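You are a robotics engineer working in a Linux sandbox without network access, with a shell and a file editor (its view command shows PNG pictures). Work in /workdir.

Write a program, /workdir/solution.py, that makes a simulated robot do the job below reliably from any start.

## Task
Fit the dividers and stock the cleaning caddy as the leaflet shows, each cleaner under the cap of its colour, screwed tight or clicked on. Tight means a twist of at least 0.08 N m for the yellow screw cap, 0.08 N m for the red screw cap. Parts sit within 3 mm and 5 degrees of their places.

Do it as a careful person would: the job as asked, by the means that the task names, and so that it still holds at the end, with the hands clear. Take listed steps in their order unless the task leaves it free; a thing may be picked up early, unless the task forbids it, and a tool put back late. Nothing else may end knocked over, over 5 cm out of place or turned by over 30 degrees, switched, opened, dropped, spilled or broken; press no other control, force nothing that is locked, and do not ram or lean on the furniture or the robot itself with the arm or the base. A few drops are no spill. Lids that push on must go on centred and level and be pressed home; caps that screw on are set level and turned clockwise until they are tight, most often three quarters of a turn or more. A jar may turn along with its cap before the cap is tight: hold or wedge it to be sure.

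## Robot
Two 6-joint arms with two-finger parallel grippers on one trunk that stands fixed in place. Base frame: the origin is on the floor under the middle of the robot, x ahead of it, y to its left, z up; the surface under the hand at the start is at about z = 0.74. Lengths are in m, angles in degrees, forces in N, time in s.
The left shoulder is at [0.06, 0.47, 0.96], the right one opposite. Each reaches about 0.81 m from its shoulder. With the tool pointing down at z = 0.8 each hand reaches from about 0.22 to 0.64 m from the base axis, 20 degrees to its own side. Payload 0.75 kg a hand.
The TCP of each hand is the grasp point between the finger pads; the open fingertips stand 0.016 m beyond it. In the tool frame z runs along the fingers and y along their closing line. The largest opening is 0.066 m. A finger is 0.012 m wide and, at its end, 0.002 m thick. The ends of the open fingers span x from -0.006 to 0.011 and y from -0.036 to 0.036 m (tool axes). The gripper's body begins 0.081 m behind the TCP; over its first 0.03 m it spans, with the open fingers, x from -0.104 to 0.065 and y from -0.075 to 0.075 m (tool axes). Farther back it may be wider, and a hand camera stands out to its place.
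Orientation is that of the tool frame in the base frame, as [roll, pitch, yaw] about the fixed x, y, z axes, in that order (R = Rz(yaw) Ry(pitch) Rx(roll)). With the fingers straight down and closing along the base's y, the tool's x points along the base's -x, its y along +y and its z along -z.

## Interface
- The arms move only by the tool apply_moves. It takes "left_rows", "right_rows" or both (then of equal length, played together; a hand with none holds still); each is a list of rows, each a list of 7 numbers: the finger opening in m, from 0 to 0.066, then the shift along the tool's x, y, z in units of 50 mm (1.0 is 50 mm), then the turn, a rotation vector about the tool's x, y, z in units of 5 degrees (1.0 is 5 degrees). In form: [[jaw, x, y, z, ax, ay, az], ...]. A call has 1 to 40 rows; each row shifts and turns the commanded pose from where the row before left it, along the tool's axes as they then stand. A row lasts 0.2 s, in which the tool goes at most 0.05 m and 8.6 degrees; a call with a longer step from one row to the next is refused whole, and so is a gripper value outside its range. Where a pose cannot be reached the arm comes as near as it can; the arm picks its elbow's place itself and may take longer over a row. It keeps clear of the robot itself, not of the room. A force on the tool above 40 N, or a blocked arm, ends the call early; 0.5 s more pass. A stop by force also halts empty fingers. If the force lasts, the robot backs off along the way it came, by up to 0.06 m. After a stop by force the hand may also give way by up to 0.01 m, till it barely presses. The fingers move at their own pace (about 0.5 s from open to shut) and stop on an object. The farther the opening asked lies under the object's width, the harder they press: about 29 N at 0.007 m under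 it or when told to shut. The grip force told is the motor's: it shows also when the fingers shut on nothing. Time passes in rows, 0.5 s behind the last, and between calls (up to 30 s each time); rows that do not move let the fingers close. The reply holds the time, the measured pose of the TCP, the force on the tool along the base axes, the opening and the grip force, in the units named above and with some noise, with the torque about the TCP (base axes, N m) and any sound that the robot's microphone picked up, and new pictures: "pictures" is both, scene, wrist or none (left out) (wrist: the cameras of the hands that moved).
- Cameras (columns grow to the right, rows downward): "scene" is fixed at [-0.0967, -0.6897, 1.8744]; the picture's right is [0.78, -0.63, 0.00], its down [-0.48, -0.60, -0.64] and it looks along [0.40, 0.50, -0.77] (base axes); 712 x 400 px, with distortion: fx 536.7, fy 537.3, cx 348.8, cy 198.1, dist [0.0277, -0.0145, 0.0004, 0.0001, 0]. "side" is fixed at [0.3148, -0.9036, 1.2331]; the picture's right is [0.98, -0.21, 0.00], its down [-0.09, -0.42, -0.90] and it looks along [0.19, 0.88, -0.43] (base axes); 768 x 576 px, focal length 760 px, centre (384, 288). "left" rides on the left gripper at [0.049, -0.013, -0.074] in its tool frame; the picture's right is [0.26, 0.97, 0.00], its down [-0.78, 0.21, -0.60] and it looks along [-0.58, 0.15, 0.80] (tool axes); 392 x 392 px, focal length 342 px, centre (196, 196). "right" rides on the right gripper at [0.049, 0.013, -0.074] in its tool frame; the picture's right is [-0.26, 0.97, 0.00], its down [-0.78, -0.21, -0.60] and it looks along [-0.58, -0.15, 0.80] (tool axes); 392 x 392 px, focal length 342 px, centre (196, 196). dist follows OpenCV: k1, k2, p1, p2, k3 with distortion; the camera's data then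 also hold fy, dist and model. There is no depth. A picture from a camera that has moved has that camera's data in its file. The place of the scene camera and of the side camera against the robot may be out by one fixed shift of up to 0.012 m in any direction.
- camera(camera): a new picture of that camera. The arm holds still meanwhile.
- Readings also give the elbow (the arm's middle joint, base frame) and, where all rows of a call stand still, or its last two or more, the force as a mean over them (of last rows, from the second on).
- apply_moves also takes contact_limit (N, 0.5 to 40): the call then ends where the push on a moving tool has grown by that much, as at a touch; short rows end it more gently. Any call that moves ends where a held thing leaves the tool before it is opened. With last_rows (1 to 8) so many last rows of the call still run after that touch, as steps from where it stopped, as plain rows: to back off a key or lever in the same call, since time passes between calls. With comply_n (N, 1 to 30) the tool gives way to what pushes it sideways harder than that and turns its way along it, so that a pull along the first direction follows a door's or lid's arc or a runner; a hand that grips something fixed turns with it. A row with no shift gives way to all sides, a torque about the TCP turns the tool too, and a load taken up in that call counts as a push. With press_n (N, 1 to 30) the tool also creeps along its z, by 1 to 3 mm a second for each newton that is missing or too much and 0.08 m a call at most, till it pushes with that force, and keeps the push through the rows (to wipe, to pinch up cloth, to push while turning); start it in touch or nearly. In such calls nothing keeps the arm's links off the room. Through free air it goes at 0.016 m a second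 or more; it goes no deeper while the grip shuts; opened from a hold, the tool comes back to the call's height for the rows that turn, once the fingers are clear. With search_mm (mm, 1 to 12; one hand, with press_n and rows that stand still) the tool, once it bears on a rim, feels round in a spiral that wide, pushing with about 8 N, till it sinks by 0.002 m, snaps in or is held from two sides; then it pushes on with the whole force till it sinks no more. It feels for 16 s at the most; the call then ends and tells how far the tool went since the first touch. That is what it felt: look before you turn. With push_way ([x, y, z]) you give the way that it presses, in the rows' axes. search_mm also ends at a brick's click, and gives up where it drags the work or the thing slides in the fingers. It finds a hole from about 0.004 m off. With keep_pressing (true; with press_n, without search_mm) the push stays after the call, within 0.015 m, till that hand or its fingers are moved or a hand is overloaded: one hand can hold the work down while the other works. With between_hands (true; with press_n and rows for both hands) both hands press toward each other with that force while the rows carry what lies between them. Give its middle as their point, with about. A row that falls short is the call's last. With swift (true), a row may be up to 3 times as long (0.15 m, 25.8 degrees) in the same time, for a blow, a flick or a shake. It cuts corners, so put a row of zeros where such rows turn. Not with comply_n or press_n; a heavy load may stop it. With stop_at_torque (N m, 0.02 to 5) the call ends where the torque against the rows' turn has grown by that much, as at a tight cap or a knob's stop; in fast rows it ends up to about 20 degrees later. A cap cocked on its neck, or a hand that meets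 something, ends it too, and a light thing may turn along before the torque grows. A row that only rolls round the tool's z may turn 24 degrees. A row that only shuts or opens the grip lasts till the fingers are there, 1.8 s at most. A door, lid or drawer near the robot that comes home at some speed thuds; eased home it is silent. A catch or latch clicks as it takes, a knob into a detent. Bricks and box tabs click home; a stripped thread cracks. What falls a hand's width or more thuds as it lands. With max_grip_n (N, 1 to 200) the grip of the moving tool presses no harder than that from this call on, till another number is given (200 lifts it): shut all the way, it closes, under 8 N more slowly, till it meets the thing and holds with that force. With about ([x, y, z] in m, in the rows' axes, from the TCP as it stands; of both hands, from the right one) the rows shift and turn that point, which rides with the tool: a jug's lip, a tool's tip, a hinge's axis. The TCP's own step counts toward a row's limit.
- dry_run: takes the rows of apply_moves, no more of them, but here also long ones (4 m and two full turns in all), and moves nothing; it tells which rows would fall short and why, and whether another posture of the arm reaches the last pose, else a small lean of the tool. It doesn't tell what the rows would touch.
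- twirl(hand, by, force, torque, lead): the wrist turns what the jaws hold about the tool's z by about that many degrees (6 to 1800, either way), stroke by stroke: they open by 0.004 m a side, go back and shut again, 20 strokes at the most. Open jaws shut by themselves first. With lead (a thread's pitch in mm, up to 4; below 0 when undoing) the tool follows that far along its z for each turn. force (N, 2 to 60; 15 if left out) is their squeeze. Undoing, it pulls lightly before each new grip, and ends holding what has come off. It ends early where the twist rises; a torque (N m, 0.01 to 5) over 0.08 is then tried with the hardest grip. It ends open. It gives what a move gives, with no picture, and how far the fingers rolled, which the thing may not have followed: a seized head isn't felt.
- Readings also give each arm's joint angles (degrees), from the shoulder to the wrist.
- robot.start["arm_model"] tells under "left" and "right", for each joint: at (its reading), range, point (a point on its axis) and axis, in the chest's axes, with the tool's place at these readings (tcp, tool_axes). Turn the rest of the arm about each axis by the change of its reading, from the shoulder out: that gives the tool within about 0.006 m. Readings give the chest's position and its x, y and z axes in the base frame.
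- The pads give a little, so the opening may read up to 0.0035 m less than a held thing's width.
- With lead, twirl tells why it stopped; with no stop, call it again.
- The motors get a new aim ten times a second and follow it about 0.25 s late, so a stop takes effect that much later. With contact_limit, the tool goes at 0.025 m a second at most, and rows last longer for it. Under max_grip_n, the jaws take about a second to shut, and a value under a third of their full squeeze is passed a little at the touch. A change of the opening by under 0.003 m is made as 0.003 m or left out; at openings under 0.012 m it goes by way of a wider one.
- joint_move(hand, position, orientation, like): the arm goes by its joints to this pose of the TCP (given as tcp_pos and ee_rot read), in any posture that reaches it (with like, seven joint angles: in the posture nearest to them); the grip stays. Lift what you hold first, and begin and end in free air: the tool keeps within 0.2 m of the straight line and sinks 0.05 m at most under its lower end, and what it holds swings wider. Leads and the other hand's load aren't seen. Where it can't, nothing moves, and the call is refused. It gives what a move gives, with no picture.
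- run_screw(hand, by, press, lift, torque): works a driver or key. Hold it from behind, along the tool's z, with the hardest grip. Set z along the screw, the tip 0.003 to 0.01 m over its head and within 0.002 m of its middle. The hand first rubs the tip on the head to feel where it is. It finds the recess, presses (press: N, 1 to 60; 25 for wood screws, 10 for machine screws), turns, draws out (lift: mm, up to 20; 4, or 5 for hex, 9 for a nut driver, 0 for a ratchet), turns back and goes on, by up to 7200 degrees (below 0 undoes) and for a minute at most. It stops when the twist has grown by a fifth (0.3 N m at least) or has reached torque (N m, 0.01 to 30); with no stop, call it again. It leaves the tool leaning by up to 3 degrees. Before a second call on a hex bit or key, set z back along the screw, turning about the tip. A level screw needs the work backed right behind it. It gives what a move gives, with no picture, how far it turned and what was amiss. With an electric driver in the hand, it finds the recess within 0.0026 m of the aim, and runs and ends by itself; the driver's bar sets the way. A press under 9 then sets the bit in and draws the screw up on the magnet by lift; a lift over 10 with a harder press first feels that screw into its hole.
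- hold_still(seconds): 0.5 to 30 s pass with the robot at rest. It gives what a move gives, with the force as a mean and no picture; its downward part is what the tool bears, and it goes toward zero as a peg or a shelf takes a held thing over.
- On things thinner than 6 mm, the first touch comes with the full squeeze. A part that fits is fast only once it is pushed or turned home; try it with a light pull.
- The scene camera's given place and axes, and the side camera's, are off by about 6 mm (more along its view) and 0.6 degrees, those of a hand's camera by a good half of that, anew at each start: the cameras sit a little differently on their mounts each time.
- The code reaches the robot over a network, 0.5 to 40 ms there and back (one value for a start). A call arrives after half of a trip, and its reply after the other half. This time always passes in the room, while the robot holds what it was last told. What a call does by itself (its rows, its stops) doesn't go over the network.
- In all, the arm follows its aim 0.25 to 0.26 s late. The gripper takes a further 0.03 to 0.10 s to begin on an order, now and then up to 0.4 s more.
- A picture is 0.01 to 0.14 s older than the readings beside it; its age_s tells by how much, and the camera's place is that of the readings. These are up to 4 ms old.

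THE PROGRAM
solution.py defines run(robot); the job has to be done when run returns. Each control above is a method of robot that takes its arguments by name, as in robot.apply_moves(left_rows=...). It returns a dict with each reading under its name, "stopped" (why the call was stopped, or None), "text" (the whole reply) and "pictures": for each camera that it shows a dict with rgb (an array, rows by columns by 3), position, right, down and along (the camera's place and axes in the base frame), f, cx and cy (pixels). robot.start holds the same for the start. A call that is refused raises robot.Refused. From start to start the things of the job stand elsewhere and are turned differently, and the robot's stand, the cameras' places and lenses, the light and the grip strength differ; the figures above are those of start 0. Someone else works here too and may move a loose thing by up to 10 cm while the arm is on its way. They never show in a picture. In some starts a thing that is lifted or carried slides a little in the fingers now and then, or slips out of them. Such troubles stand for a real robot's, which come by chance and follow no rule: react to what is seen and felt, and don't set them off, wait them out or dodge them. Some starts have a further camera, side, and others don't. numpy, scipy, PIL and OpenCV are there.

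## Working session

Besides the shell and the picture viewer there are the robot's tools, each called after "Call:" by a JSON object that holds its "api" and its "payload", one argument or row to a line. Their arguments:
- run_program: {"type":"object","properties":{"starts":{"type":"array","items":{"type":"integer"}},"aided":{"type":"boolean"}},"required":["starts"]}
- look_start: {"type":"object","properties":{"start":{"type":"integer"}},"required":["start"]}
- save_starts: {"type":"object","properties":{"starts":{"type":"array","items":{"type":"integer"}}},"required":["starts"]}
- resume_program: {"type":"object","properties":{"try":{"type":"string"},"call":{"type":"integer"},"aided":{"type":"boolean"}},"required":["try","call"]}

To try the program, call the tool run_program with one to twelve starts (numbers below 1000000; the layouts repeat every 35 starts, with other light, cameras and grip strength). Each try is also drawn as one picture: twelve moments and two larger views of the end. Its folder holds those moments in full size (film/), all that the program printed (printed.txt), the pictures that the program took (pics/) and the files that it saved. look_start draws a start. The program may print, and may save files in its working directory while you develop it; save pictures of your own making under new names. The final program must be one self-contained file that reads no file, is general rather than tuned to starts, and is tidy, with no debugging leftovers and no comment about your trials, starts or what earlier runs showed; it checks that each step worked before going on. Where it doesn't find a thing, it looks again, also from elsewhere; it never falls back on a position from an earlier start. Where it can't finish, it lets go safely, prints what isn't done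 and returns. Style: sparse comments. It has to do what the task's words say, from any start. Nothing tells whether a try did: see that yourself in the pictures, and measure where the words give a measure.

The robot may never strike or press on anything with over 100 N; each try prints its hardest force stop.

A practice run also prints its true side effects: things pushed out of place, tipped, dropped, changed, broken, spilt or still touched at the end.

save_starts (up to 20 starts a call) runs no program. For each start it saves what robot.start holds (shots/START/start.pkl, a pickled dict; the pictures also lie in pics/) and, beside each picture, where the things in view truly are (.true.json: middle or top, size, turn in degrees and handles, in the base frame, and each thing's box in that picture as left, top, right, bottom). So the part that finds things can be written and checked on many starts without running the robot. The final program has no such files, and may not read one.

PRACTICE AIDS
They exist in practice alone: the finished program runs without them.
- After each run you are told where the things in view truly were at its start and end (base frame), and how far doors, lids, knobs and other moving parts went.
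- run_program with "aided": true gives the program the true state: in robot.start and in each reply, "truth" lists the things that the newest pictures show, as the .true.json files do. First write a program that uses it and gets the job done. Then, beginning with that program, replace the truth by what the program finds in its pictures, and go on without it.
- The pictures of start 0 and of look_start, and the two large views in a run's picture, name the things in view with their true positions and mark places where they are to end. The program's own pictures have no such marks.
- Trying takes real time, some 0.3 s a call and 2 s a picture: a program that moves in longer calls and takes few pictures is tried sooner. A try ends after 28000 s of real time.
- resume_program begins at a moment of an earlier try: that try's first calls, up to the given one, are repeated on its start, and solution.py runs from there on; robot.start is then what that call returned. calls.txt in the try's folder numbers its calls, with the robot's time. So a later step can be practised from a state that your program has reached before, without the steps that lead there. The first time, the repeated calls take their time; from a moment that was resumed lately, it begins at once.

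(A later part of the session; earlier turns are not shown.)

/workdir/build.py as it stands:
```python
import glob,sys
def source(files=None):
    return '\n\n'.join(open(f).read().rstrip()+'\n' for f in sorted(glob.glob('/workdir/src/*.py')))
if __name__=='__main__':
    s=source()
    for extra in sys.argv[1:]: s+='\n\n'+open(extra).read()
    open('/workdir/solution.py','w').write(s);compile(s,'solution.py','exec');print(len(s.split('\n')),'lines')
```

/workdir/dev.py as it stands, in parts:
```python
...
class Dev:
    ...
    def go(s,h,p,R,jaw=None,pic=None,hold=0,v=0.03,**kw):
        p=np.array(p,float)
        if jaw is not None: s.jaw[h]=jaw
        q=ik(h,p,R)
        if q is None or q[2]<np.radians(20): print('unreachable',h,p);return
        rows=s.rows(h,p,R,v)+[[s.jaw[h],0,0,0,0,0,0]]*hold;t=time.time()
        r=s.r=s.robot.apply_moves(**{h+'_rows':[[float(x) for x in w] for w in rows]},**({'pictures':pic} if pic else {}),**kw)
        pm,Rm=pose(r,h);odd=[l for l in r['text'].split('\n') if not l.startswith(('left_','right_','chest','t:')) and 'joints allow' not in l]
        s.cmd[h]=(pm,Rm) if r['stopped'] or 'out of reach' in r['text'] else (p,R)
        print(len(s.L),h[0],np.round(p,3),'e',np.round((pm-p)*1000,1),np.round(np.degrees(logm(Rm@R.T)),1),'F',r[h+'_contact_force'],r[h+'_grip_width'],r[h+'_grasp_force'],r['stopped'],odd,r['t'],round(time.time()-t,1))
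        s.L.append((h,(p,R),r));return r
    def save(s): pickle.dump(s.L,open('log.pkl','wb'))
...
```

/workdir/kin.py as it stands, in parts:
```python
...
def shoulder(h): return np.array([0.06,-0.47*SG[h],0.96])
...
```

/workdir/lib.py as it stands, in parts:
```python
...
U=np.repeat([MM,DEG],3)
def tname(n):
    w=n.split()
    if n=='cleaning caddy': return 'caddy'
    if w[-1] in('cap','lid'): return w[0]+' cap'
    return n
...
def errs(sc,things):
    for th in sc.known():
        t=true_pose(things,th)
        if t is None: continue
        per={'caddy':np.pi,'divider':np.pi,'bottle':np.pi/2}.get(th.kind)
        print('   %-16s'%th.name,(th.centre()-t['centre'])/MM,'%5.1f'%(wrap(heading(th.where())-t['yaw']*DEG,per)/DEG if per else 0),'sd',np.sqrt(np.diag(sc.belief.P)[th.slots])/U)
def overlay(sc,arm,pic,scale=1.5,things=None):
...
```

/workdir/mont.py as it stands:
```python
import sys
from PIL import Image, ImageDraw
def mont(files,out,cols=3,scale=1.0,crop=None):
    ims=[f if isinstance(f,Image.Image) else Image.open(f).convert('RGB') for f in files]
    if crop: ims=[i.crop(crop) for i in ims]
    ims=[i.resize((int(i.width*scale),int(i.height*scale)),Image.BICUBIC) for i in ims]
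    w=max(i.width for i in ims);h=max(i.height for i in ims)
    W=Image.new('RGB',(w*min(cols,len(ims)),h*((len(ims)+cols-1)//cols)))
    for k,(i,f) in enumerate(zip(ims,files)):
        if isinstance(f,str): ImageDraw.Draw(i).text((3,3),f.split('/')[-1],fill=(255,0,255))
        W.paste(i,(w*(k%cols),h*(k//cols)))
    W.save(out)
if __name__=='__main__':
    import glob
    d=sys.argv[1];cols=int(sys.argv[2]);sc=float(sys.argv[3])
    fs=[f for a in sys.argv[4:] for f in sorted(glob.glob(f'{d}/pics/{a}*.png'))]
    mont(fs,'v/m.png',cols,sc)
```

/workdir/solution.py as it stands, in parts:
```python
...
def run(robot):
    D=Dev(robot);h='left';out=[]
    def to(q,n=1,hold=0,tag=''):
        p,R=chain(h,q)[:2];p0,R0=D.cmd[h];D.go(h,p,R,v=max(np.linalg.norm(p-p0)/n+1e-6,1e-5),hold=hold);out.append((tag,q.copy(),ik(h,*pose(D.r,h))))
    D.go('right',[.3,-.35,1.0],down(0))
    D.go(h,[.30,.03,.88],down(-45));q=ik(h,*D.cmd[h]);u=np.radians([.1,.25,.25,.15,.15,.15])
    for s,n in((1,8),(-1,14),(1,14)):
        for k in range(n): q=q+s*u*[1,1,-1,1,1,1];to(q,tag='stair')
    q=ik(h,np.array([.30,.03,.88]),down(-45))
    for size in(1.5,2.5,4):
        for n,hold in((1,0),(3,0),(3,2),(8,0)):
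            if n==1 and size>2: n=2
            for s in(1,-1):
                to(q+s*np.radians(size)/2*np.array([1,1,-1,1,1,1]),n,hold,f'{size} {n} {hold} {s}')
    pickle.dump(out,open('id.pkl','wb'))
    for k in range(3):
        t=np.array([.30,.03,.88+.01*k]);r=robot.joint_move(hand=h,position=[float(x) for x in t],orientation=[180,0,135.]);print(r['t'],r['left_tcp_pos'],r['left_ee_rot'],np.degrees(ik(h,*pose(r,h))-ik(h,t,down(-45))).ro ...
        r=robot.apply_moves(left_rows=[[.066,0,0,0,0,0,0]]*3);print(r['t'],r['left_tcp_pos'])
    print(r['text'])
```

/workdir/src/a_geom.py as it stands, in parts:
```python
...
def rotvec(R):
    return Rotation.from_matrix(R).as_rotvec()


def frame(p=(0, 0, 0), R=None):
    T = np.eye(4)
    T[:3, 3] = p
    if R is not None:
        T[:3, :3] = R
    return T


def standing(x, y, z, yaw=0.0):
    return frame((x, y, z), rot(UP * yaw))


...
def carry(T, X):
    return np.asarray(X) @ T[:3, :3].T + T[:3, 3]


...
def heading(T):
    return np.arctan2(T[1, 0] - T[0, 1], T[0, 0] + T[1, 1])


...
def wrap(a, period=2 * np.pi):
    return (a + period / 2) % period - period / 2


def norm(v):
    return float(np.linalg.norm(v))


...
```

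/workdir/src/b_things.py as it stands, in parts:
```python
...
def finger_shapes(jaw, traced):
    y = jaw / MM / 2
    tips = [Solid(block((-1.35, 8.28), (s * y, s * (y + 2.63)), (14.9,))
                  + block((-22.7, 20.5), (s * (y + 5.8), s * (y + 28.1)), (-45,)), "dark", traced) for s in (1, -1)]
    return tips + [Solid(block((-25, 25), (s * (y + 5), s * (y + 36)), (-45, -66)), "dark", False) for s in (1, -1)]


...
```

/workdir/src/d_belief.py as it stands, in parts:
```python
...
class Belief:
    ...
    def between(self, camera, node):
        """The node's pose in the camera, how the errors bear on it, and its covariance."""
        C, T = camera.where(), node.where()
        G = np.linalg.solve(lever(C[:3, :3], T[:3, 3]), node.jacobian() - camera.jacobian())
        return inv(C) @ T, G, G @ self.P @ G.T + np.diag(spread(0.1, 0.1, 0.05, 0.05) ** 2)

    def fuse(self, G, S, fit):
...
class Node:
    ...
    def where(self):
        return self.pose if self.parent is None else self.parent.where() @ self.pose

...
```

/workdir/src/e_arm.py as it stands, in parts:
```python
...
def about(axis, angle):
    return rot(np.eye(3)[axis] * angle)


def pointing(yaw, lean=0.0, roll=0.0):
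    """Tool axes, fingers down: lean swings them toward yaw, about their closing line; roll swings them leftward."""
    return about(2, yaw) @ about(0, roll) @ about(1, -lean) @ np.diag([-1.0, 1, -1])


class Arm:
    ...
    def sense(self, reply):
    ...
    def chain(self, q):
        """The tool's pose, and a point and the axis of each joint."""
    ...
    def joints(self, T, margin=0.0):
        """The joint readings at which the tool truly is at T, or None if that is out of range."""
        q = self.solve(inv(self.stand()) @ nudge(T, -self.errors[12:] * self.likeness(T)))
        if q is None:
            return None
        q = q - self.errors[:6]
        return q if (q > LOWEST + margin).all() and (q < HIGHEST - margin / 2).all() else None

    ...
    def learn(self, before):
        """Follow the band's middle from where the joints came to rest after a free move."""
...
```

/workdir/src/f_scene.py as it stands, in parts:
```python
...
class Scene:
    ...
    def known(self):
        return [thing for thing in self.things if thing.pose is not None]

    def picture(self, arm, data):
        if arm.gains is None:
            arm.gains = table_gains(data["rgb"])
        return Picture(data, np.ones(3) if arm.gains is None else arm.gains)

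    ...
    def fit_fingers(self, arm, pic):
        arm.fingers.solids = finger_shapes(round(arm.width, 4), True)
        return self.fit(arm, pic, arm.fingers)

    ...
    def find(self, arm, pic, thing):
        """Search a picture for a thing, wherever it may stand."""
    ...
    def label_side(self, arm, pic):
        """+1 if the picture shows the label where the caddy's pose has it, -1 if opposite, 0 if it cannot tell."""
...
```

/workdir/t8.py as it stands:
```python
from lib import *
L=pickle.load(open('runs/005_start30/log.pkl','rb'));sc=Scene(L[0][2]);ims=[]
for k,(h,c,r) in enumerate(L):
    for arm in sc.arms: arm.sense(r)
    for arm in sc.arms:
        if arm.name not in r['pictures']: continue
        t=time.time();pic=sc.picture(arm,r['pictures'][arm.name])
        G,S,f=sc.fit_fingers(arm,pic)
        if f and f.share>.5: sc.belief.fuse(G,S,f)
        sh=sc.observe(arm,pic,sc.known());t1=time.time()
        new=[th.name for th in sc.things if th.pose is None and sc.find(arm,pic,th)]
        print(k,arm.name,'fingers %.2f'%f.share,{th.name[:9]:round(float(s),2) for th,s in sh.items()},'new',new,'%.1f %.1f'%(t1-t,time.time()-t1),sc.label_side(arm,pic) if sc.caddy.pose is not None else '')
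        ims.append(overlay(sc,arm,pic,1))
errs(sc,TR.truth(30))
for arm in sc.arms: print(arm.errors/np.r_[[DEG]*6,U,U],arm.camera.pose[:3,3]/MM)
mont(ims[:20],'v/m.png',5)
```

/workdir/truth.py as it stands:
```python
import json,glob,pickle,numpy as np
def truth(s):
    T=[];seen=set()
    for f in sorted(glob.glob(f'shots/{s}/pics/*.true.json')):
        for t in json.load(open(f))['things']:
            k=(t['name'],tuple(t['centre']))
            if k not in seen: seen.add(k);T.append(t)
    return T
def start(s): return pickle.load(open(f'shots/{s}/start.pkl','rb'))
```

View /workdir/v/m.png

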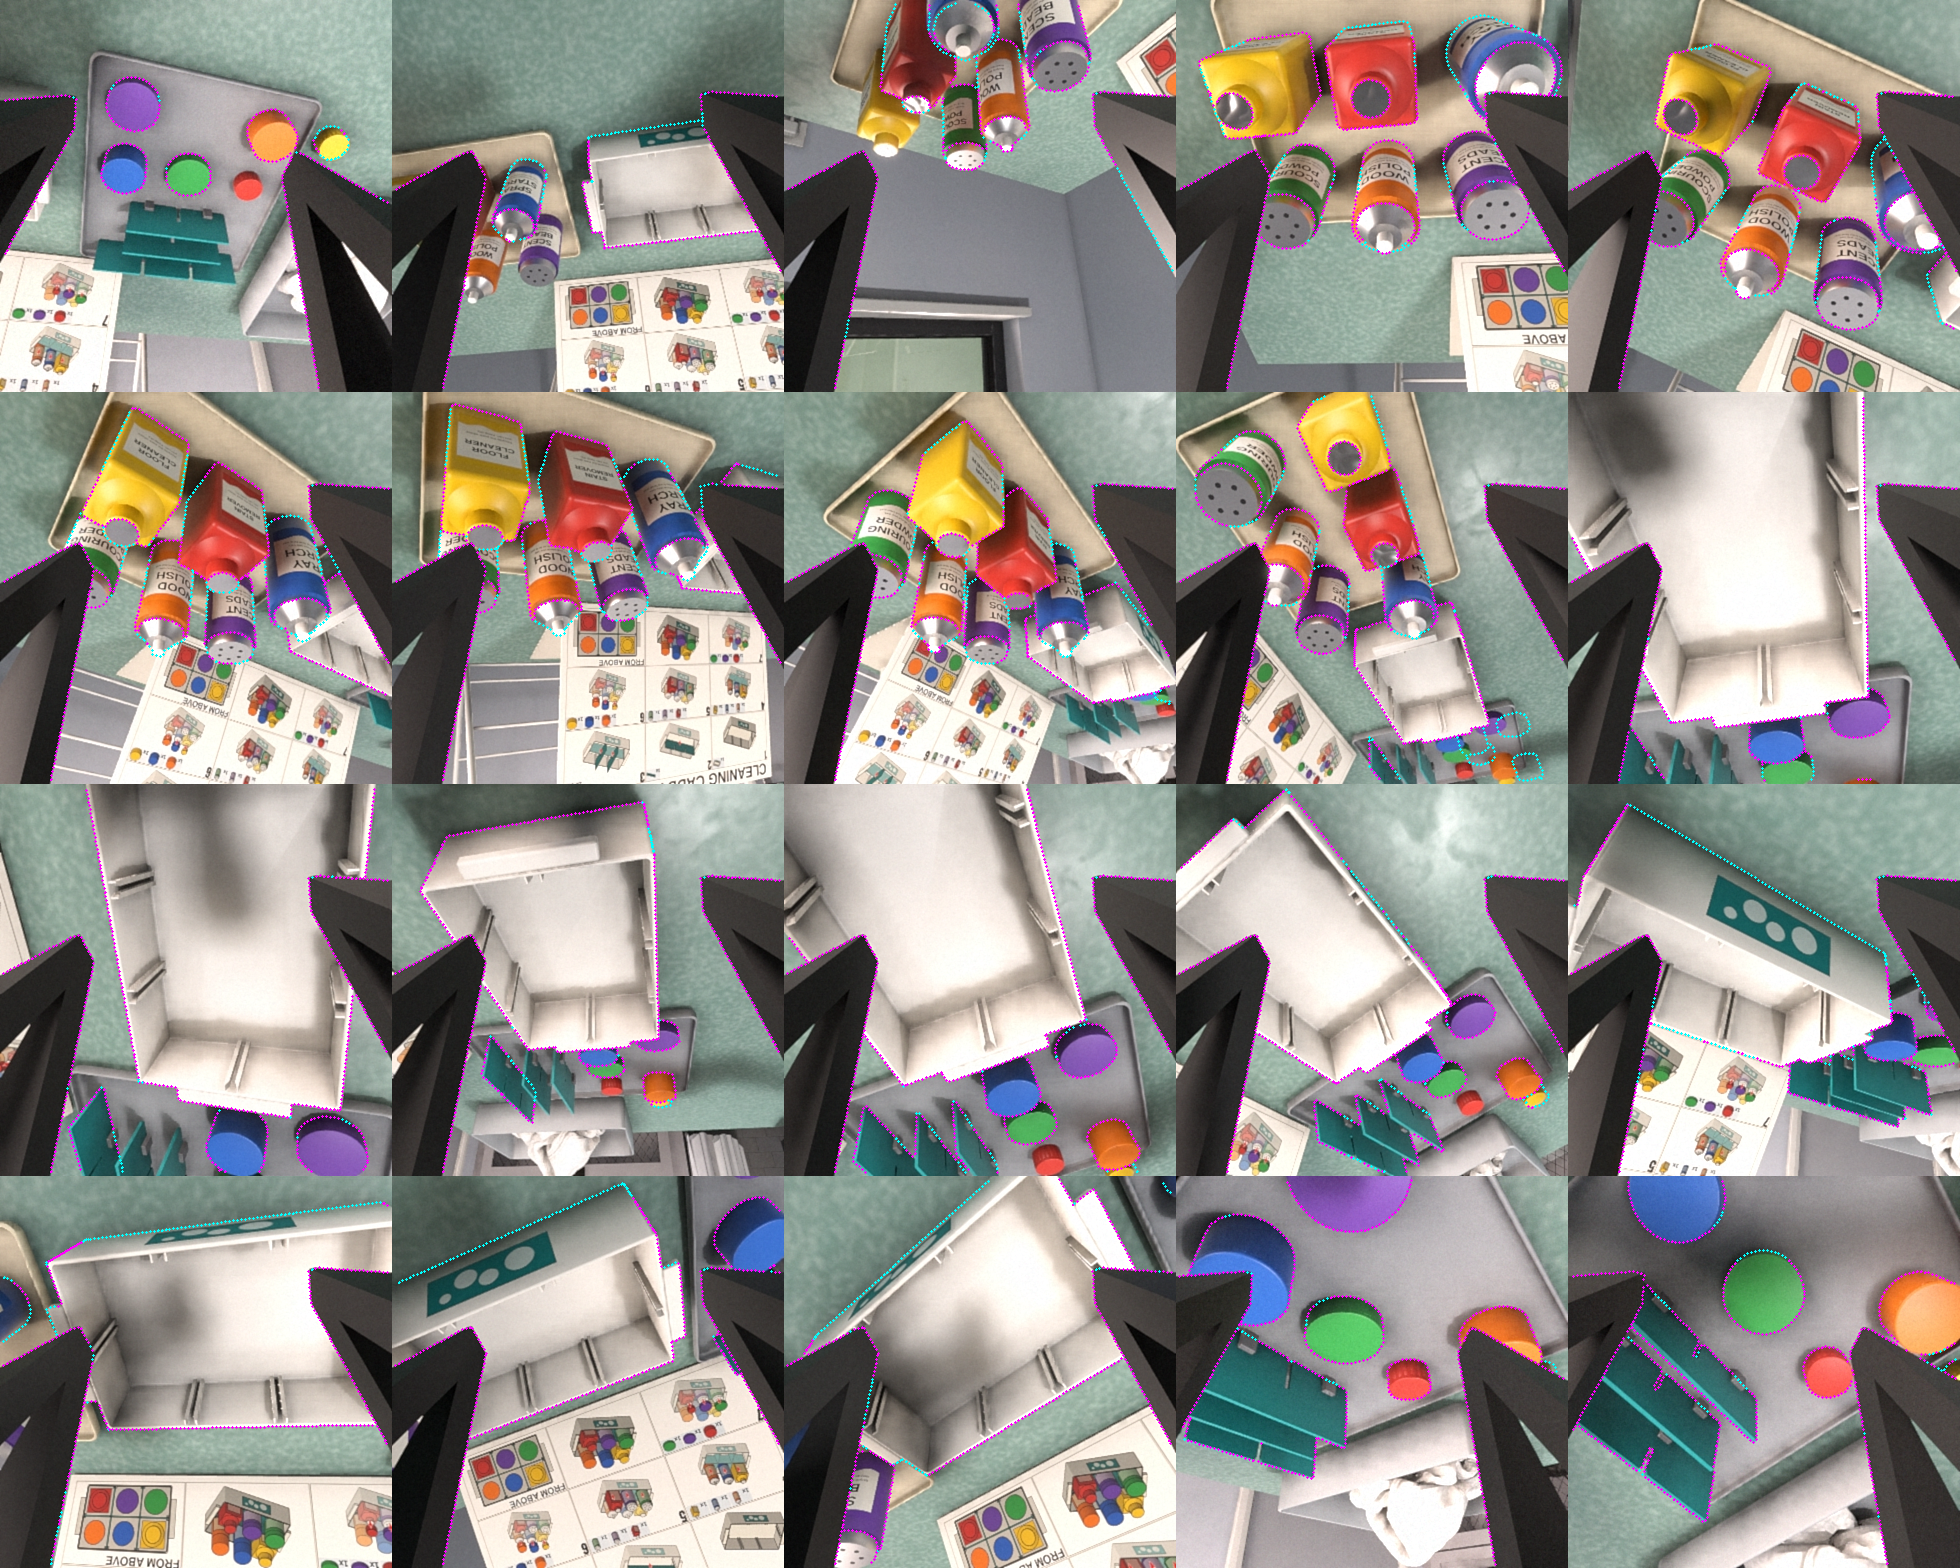

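```bash
cd /workdir
cat > src/g_body.py <<'E'
FAST, STEADY, SLOW = 0.04, 0.025, 0.008
OPEN = 0.066


class Trouble(Exception):
    pass


def raised(T, dz):
    return frame(T[:3, 3] + UP * dz, T[:3, :3])


@lru_cache(maxsize=None)
def skin(solid, pitch=0.009):
    """Points spread over a solid's surface."""
    corners, points = solid.verts, []
    for a, b, c in corners[ConvexHull(corners).simplices]:
        n = int(max(norm(a - b), norm(b - c), norm(c - a)) / pitch) + 1
        points += [a + (b - a) * i / n + (c - a) * j / n for i in range(n + 1) for j in range(n + 1 - i)]
    points = np.vstack([corners, points])
    return points[np.unique(np.rint(points / pitch * 1.5), axis=0, return_index=True)[1]]


@lru_cache(maxsize=None)
def hand_skin(jaw):
    return np.vstack([skin(s) for s in finger_shapes(jaw, False)] + [skin(s, 0.02) for s in GRIPPER])


class Body(Scene):
    """Moving and looking."""

    def __init__(self, robot):
        super().__init__(robot.start)
        self.robot = robot

    def call(self, control, **arguments):
        reply = getattr(self.robot, control)(**arguments)
        for arm in self.arms:
            arm.sense(reply)
        return reply

    def shoot(self, arm):
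        reply = self.call("camera", camera=arm.name)
        return reply, self.picture(arm, reply["pictures"][arm.name])

    def look(self, arm, first=()):
        pic = self.shoot(arm)[1]
        first = list(first)
        return self.observe(arm, pic, first + [thing for thing in self.known() if thing not in first])

    def bones(self, arm, T):
        """Balls that cover the forearm and hand: their centres and radii."""
        q = arm.joints(T, -4 * DEG)
        points = arm.chain(arm.q if q is None else q)[1]
        balls = np.array([(0, 0, 0, 25), (0, 25, -30, 35), (0, -25, -30, 35), (0, 45, -90, 42), (0, -45, -90, 42),
                          (42, 0, -90, 30), (-45, 0, -130, 40), (-90, 0, -125, 38), (0, 0, -150, 45)]) * MM
        fore = np.c_[np.linspace(points[2], points[3], 6), np.full(6, 0.05)]
        return np.vstack([np.c_[carry(T, balls[:, :3]), balls[:, 3]], fore])

    def apart(self, arm, T, other_at=None):
        other = self.left if arm is self.right else self.right
        a, b = self.bones(arm, T), self.bones(other, other.where() if other_at is None else other_at)
        return (np.linalg.norm(a[:, None, :3] - b[:, :3], axis=2) - a[:, 3:] - b[:, 3]).min()

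    def room(self, points, skip=(), placed=None, least=0.04):
        """How near the points come to any thing; placed gives things other poses than their present ones."""
        for thing in self.known():
            if thing in skip:
                continue
            near = carry(inv((placed or {}).get(thing, thing.where())), points)
            near = near[np.linalg.norm(near - thing.middle, axis=1) < thing.radius + least]
            for solid in thing.solids if len(near) else ():
                least = min(least, (near @ solid.planes[:, :3].T + solid.planes[:, 3]).max(1).min())
        return least

    def load_of(self, arm):
        return [thing for thing in self.known() if arm.held and arm.held in (thing, thing.parent)]

    def clearance(self, arm, T):
        """Room around the hand and its load in free travel; trays are allowed for by height alone."""
        points, load = [hand_skin(round(arm.jaw if arm.held is None else arm.width, 3))], self.load_of(arm)
        for thing in load:
            points += [carry(inv(arm.where()) @ thing.where(), skin(solid, 0.015)) for solid in thing.solids]
        points = carry(T, np.vstack(points))
        return min(self.room(points, load), points[:, 2].min() - TABLE - 0.015)

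    def route(self, arm, goals, pace):
        """Tool poses along straight lines through the goals, and their joints; None if out of range."""
        poses, path, T, q = [], [], arm.where(), arm.q
        for goal in goals:
            end = arm.joints(goal, -3 * DEG)
            if end is None:
                return None
            rough = arm.side * (end[0] - q[0] - end[5] + q[5])
            change = goal[:3, :3] @ T[:3, :3].T
            turn = rough + wrap(heading(change) - rough)
            rest, shift = rotvec(about(2, -turn) @ change), goal[:3, 3] - T[:3, 3]
            n = int(max(norm(shift), np.hypot(turn, norm(rest)) / 3.5) / pace) + 1
            for f in np.arange(1, n + 1) / n:
                poses.append(frame(T[:3, 3] + f * shift, about(2, f * turn) @ rot(f * rest) @ T[:3, :3]))
                path.append(arm.joints(poses[-1], -5 * DEG))
                if path[-1] is None:
                    return None
            T, q = goal, end
        return poses, path

    def play(self, paths, free=True, **options):
        """Lead the arms along their joint paths; returns why that ended early, if it did."""
        before = {arm: arm.q for arm in paths}
        rows = {arm: arm.rows(path) for arm, path in paths.items()}
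        count = max(map(len, rows.values()))
        for first in range(0, count, 40):
            part = {arm.name + "_rows": np.array(own + [[arm.jaw] + [0] * 6] * (count - len(own)))[first:first + 40].tolist()
                    for arm, own in rows.items()}
            reply = self.call("apply_moves", **part, **options)
            stopped = reply["stopped"] or ("out of reach" if "out of reach" in reply["text"] else None)
            if stopped:
                for arm in paths:
                    arm.aim = arm.read
                return stopped
        for arm in paths if free else ():
            arm.learn(before[arm])
        return None

    def move(self, arm, *goals, pace=STEADY, free=True):
        route = self.route(arm, goals, pace)
        stopped = self.play({arm: route[1]}, free) if route else "out of range"
        if stopped:
            raise Trouble(f"the {arm.name} hand stopped: {stopped}")

    def settle(self, arm, goal, point=(0, 0, 0), within=0.9 * MM, tries=4):
        """Correct until the point, given in the tool, stands over its place."""
        for _ in range(tries):
            miss = carry(goal, point) - carry(arm.where(), point)
            if norm(miss[:2]) < within and abs(miss[2]) < 3 * MM:
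                return
            self.move(arm, goal, pace=SLOW)

    def drawn_in(self, arm, T):
        """The pose itself if it is in reach, else the nearest such pose toward the shoulder."""
        inward = (arm.shoulder - T[:3, 3]) * (1, 1, 0)
        for step in np.arange(0, 0.16, 0.01):
            near = frame(T[:3, 3] + step * inward / norm(inward), T[:3, :3])
            if arm.joints(near) is not None:
                return near
        return T

    def way_to(self, arm, goal, pace):
        """A joint path to the goal over everything in between."""
        here, best = arm.where(), None
        wanted = min(0.018, self.clearance(arm, here) - MM, self.clearance(arm, goal) - MM)
        for rise in (None, 0, 0.02, 0.04, 0.07, 0.1, 0.14):
            level = max(here[2, 3], goal[2, 3]) + (rise or 0)
            vias = [self.drawn_in(arm, raised(T, level - T[2, 3])) for T in (here, goal) if level > T[2, 3] + MM]
            route = self.route(arm, ([] if rise is None else vias) + [goal], pace)
            if route:
                spare = min(self.clearance(arm, T) - (0.018 if min(norm((T - end)[:2, 3]) for end in (here, goal)) > 0.03
                                                       else wanted) for T in route[0])
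                if spare >= 0:
                    return route[1]
                if best is None or spare > best[0] + 2 * MM:
                    best = spare, route[1]
        if best is None:
            raise Trouble(f"the {arm.name} hand has no way to go")
        return best[1]

    def travel(self, goals):
        stopped = self.play({arm: self.way_to(arm, goal, STEADY if arm.held else FAST) for arm, goal in goals.items()})
        if stopped:
            raise Trouble(f"stopped on the way: {stopped}")

    def jaws(self, arm, opening, **options):
        arm.jaw = float(np.clip(opening, 0, OPEN))
        return self.call("apply_moves", **{arm.name + "_rows": [[arm.jaw, 0, 0, 0, 0, 0, 0]]}, **options)

    def vantage(self, arm, target, yaw, lean, distance, other_at=()):
        """A pose, as near as may be to the wished one, whose camera has the target in the middle."""
        options = product(range(-60, 61, 15), range(-30, 41, 10), (1, 0.85, 1.15, 1.3, 1.5, 0.7))
        for turn, tip, scale in sorted(options, key=lambda o: abs(o[0]) + abs(o[1]) + 90 * abs(o[2] - 1)):
            R = pointing(yaw + turn * DEG, lean + tip * DEG)
            T = frame(target - R @ carry(arm.camera.pose, UP * distance * scale), R)
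            if (arm.joints(T, 6 * DEG) is not None and T[2, 3] > TABLE + 0.08 and self.clearance(arm, T) > 0.03
                    and all(self.apart(arm, T, at) > 0.035 for at in other_at)):
                return T
        raise Trouble(f"the {arm.name} camera has no place to look from")

    @staticmethod
    def bearing(arm, point):
        return np.arctan2(*(point - arm.shoulder)[1::-1])

    def home(self, arm):
        return frame((0.3, -0.33 * arm.side, 1.0), pointing(arm.side * 25 * DEG))
E
cat > src/h_search.py <<'E'
PATCHES = {"left": ((0.55, 0.18), (0.47, 0.27), (0.6, 0.13), (0.33, 0.12), (0.35, 0.42), (0.5, 0.05)),
           "right": ((0.54, -0.37), (0.52, -0.13), (0.58, -0.3), (0.33, -0.15), (0.37, -0.48), (0.55, -0.5))}


class Search(Body):
    """Finding the things."""

    def __init__(self, robot):
        super().__init__(robot)
        self.label_known = False

    def overview(self, arm, spot, turn=0.0, distance=0.38):
        target = np.array([*spot[:2], TABLE + 0.03])
        return self.vantage(arm, target, self.bearing(arm, target) + turn, -8 * DEG, distance)

    def study(self, arm, pic, wanted):
        shares = self.observe(arm, pic, self.known())
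        for thing in wanted:
            if shares.get(thing, 0) < GOOD_FIT and self.find(arm, pic, thing):
                shares[thing] = 1.0
        return shares

    def calibrate(self, arm, shots):
        """The fingers show where the camera sits on the hand; the picture that agrees best with the rest is used."""
        fits = []
        for reply, pic in shots:
            arm.sense(reply)
            fits.append(self.fit_fingers(arm, pic))
        fits = [fit for fit in fits if fit[2] and fit[2].share > 0.6]
        if fits:
            self.belief.fuse(*min(fits, key=lambda a: sum(norm((a[2].step - b[2].step)[:3]) for b in fits)))

    def survey(self):
        """Look over the table. The pictures are gone through twice, as the first pass finds the wrists' errors."""
        shots = {arm: [] for arm in self.arms}
        for arm in self.arms:
            arm.jaw = OPEN
        for k, turn in enumerate((0, 10, -35)):
            self.travel({arm: self.overview(arm, PATCHES[arm.name][k], arm.side * -turn * DEG) for arm in self.arms})
            for arm in self.arms:
                shots[arm].append(self.shoot(arm))
        last = shots[self.right][-1][0]
        for arm in self.arms:
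            self.calibrate(arm, shots[arm])
        prior = self.belief.P.copy()
        for _ in range(2):
            self.belief.P = prior.copy()
            for thing in self.things:
                thing.pose = None
            for arm in self.arms:
                arm.errors[[0, *range(6, 18)]] = 0
            for k in range(3):
                for arm in self.arms:
                    reply, pic = shots[arm][k]
                    for each in self.arms:
                        each.sense(reply)
                    self.study(arm, pic, [thing for thing in self.things if thing.pose is None])
                    self.read_label(arm, pic)
            self.label_known = self.label_known and _ == 1
        for arm in self.arms:
            arm.sense(last)

    def read_label(self, arm, pic):
        side = self.label_side(arm, pic) if self.caddy.pose is not None and not self.label_known else 0
        if side:
            self.label_known = True
            self.caddy.pose = self.caddy.pose @ standing(0, 0, 0, (side < 0) * np.pi)
E
cat > devrun.py <<'E'
import pickle,time,os,sys
from PIL import Image,ImageDraw
np.set_printoptions(suppress=True,linewidth=200,formatter={'float':lambda x:'%6.2f'%x})
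U=np.repeat([MM,DEG],3)
_src=open('/workdir/lib.py').read();exec(_src[_src.index('def tname'):])
class Logged:
    def __init__(s,robot,n=0): s.robot=robot;s.start=robot.start;s.Refused=robot.Refused;s.n=n;s.L=[('start',{},robot.start)];s.last=robot.start;s.truth={};s.note(robot.start)
    def note(s,r):
        s.last=r
    def __getattr__(s,name):
        def f(**kw):
            r=getattr(s.robot,name)(**kw);s.n+=1;s.L.append((name,kw,r));s.note(r)
            odd=[l for l in r['text'].split('\n') if l and not l.startswith(('left_','right_','chest','t:')) and 'joints allow' not in l and not(name=='camera' and 'png' in l)]
            if name!='camera':
                hs=[h for h in('left','right') if h+'_rows' in kw or kw.get('hand')==h]
                print(f"[{s.n}] {r['t']:.0f}s",name if name!='apply_moves' else max(len(kw.get(h+'_rows',())) for h in hs),{k:v for k,v in kw.items() if 'rows' not in k} or '',*[f"{h[0]} {r[h+'_tcp_pos']} w{r[h+'_grip_width']} g{r[h+'_grasp_force']} F{r[h+'_contact_force']}" for h in hs],r['stopped'] or '',odd or '')
            return r
        return f
def instrument(cls):
    obs,mv=cls.observe,cls.move
    def observe(s,arm,pic,things):
        sh=obs(s,arm,pic,things);print(f'   [{s.robot.n}] {arm.name} sees',' '.join(f"{t.name.replace(' ','_')[:10]}:{v:.2f}" for t,v in sh.items()))
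        if SAVE:
            im=overlay(s,arm,pic,1.25);ImageDraw.Draw(im).text((3,3),f'{s.robot.n} {arm.name}',fill=(255,0,0));os.makedirs('ov',exist_ok=True);im.save(f'ov/{s.robot.n:03d}{arm.name[0]}.jpg',quality=90)
        return sh
    def move(s,arm,*goals,**kw):
        mv(s,arm,*goals,**kw);print('        miss',gap(goals[-1],arm.where())/U)
    cls.observe,cls.move=observe,move
SAVE=True
def checkpoint(job,tag):
    r=job.robot;job.robot=None;pickle.dump((r.n,job),open(f'ck_{tag}.pkl','wb'));job.robot=r;print('=== checkpoint',tag,'call',r.n)
def dump(job): pickle.dump(job.robot.L,open('log.pkl','wb'))
E
cat > x1.py <<'E'
def run(robot):
    instrument(Search);job=Search(Logged(robot))
    try:
        job.survey()
        print('missing',[t.name for t in job.things if t.pose is None],job.label_known)
        if 'truth' in robot.start: errs(job,robot.start['truth'])
        print(heading(job.caddy.where())/DEG)
    finally: dump(job)
E
python3 build.py devrun.py x1.py
```

```text
1133 lines
```

Call:
{"api": "run_program", "payload": {
  "starts": [0],
  "aided": true
}}

```text
start 0: the program crashed; ended at 2 s after 2 calls; force stops 0; side effects: none; picture: runs/007_start0/film.png
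truly, at the start (base frame, m): cleaning caddy middle [0.539, -0.099, 0.771], turned 0.0 degrees; long divider middle [0.668, 0.17, 0.772], turned -90.0 degrees; short divider middle [0.628, 0.17, 0.772], turned -90.0 degrees; short divider middle [0.588, 0.17, 0.772], turned -90.0 degrees; yellow bottle middle [0.492, -0.455, 0.8], turned -90.0 degrees; blue can middle [0.492, -0.295, 0.807], turned -90.0 degrees; orange can middle [0.588, -0.375, 0.807], turned -90.0 degrees; green shaker middle [0.588, -0.455, 0.792], turned -90.0 degrees; purple shaker middle [0.588, -0.295, 0.792], turned -90.0 degrees; red bottle middle [0.492, -0.375, 0.8], turned -90.0 degrees; yellow screw cap middle [0.448, 0.17, 0.753], turned -90.0 degrees; blue spray cap middle [0.526, 0.092, 0.76], turned -90.0 degrees; orange spray cap middle [0.435, 0.338, 0.756], turned -67.0 degrees; green shaker lid middle [0.526, 0.17, 0.751], turned -90.0 degrees; purple shaker lid middle [0.448, 0.092, 0.751], turned -90.0 degrees; red screw cap middle [0.526, 0.248, 0.753], turned -90.0 degrees
truly, at the end (base frame, m): cleaning caddy middle [0.539, -0.099, 0.771], turned 0.0 degrees; long divider middle [0.668, 0.17, 0.772], turned -90.0 degrees; short divider middle [0.628, 0.17, 0.772], turned -90.0 degrees; short divider middle [0.588, 0.17, 0.772], turned -90.0 degrees; yellow bottle middle [0.492, -0.455, 0.8], turned -90.0 degrees; blue can middle [0.492, -0.295, 0.807], turned -90.0 degrees; orange can middle [0.588, -0.375, 0.807], turned -90.0 degrees; green shaker middle [0.588, -0.455, 0.792], turned -90.0 degrees; purple shaker middle [0.588, -0.295, 0.792], turned -90.0 degrees; red bottle middle [0.492, -0.375, 0.8], turned -90.0 degrees; yellow screw cap middle [0.448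, 0.17, 0.753], turned -90.0 degrees; blue spray cap middle [0.526, 0.092, 0.76], turned -90.0 degrees; orange spray cap middle [0.435, 0.338, 0.756], turned -67.0 degrees; green shaker lid middle [0.526, 0.17, 0.751], turned -90.0 degrees; purple shaker lid middle [0.448, 0.092, 0.751], turned -90.0 degrees; red screw cap middle [0.526, 0.248, 0.753], turned -90.0 degrees
[1] 1s 4  l [0.4093, 0.2137, 1.0233] w0.066 g0.1 F[-3.9, 3.6, -2.1] r [0.3932, -0.3563, 1.022] w0.066 g0.1 F[3.6, 2.0, 1.0]  
Traceback (most recent call last):
  File "solution.py", line 1128, in run
    job.survey()
    ~~~~~~~~~~^^
  File "solution.py", line 1062, in survey
    shots[arm].append(self.shoot(arm))
                      ~~~~~~~~~~^^^^^
  File "solution.py", line 870, in shoot
    reply = self.call("camera", camera=arm.name)
  File "solution.py", line 866, in call
    arm.sense(reply)
    ~~~~~~~~~^^^^^^^
  File "solution.py", line 541, in sense
    read = self.reading(reply)
  File "solution.py", line 537, in reading
    turn = Rotation.from_euler("xyz", reply[self.name + "_ee_rot"], degrees=True)
                                      ~~~~~^^^^^^^^^^^^^^^^^^^^^^^
KeyError: 'left_ee_rot'
```

Call:
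{"api": "run_program", "payload": {
  "starts": [0],
  "aided": true
}}

```text
start 0: the program ran to its end; ended at 6 s after 9 calls; force stops 0; side effects: none; picture: runs/008_start0/film.png
truly, at the start (base frame, m): cleaning caddy middle [0.539, -0.099, 0.771], turned 0.0 degrees; long divider middle [0.668, 0.17, 0.772], turned -90.0 degrees; short divider middle [0.628, 0.17, 0.772], turned -90.0 degrees; short divider middle [0.588, 0.17, 0.772], turned -90.0 degrees; yellow bottle middle [0.492, -0.455, 0.8], turned -90.0 degrees; blue can middle [0.492, -0.295, 0.807], turned -90.0 degrees; orange can middle [0.588, -0.375, 0.807], turned -90.0 degrees; green shaker middle [0.588, -0.455, 0.792], turned -90.0 degrees; purple shaker middle [0.588, -0.295, 0.792], turned -90.0 degrees; red bottle middle [0.492, -0.375, 0.8], turned -90.0 degrees; yellow screw cap middle [0.448, 0.17, 0.753], turned -90.0 degrees; blue spray cap middle [0.526, 0.092, 0.76], turned -90.0 degrees; orange spray cap middle [0.435, 0.338, 0.756], turned -67.0 degrees; green shaker lid middle [0.526, 0.17, 0.751], turned -90.0 degrees; purple shaker lid middle [0.448, 0.092, 0.751], turned -90.0 degrees; red screw cap middle [0.526, 0.248, 0.753], turned -90.0 degrees
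truly, at the end (base frame, m): cleaning caddy middle [0.539, -0.099, 0.771], turned 0.0 degrees; long divider middle [0.668, 0.17, 0.772], turned -90.0 degrees; short divider middle [0.628, 0.17, 0.772], turned -90.0 degrees; short divider middle [0.588, 0.17, 0.772], turned -90.0 degrees; yellow bottle middle [0.492, -0.455, 0.8], turned -90.0 degrees; blue can middle [0.492, -0.295, 0.807], turned -90.0 degrees; orange can middle [0.588, -0.375, 0.807], turned -90.0 degrees; green shaker middle [0.588, -0.455, 0.792], turned -90.0 degrees; purple shaker middle [0.588, -0.295, 0.792], turned -90.0 degrees; red bottle middle [0.492, -0.375, 0.8], turned -90.0 degrees; yellow screw cap middle [0.448, 0.17, 0.753], turned -90.0 degrees; blue spray cap middle [0.526, 0.092, 0.76], turned -90.0 degrees; orange spray cap middle [0.435, 0.338, 0.756], turned -67.0 degrees; green shaker lid middle [0.526, 0.17, 0.751], turned -90.0 degrees; purple shaker lid middle [0.448, 0.092, 0.751], turned -90.0 degrees; red screw cap middle [0.526, 0.248, 0.753], turned -90.0 degrees
[1] 2s 4  l [0.4092, 0.214, 1.0229] w0.066 g0.1 F[-4.0, 3.7, -2.1] r [0.3928, -0.356, 1.0224] w0.066 g0.1 F[3.5, 2.0, 1.0]  
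[4] 3s 6  l [0.326, 0.2649, 1.0253] w0.066 g0.2 F[3.3, -2.7, 0.3] r [0.3749, -0.1496, 1.0205] w0.066 g0.0 F[-4.0, -3.5, -1.8]  
[7] 6s 7  l [0.5051, 0.2384, 1.0198] w0.066 g0.2 F[-6.2, 2.6, -2.9] r [0.4649, -0.384, 1.0234] w0.066 g0.0 F[-4.7, -0.9, -1.9]  
   [9] left sees 
   [9] right sees 
   [9] left sees blue_cap:1.00 orange_cap:0.97 green_cap:0.91 red_cap:0.96
   [9] right sees caddy:0.66 blue_can:0.62
   [9] left sees blue_cap:0.93 green_cap:0.69 red_cap:0.87
   [9] right sees caddy:0.20 yellow_bot:0.51 blue_can:0.64 orange_can:0.75 red_bottle:0.76
   [9] left sees 
   [9] right sees 
   [9] left sees blue_cap:1.00 orange_cap:0.97 green_cap:0.91 red_cap:0.96
   [9] right sees caddy:0.65 blue_can:0.62 blue_cap:1.00
   [9] left sees blue_cap:0.93 green_cap:0.69 red_cap:0.83
   [9] right sees caddy:0.17 yellow_bot:0.49 blue_can:0.64 orange_can:0.74 red_bottle:0.76
missing ['green shaker', 'purple shaker', 'purple cap'] False
   caddy            [ -9.02 -230.18   0.12]  -0.7 sd [  3.92   4.08   0.20   0.10   0.09   0.51]
   long divider     [ -1.96  -2.20   0.24]  -0.2 sd [  4.32   5.35   0.91   0.43   0.46   0.70]
   short divider 1  [ -1.85  -2.49  -0.06]  -0.2 sd [  4.27   4.84   0.95   0.52   0.45   0.70]
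   short divider 2  [ -1.70  -2.53  -0.19]  -0.2 sd [  4.30   5.09   0.94   0.51   0.45   0.72]
   yellow bottle    [ -7.02   3.01  -0.63]  -0.6 sd [  4.30   3.98   1.08   0.17   0.16   0.73]
   blue can         [ -6.27   3.44   2.48]   0.0 sd [  3.91   4.11   1.77   0.47   0.43   3.76]
   orange can       [ -5.54   2.72  -0.36]   0.0 sd [  4.15   4.36   1.18   0.16   0.16   0.50]
   red bottle       [ -6.42   3.53   0.37]  -0.4 sd [  4.01   3.99   0.99   0.16   0.15   0.58]
   yellow cap       [ -2.39  -2.08   0.51]   0.0 sd [  4.26   4.28   1.92   0.20   0.20   0.50]
   blue cap         [ -2.43  -2.39  -0.28]   0.0 sd [  4.58   4.44   1.22   0.19   0.19   0.49]
   orange cap       [ -1.98  -1.57   2.41]   0.0 sd [  4.16   4.25   1.46   0.19   0.19   0.49]
   green cap        [ -2.27  -2.18   0.77]   0.0 sd [  4.25   4.48   1.02   0.20   0.20   0.49]
   red cap          [ -1.89  -1.86   0.87]   0.0 sd [  4.09   4.49   1.16   0.19   0.20   0.50]
-0.687778428959461
```

```bash
cd /workdir && python3 mont.py runs/008_start0 3 1.2 00[235689]_l 00[235689]_r
```

```text
(no output)
```

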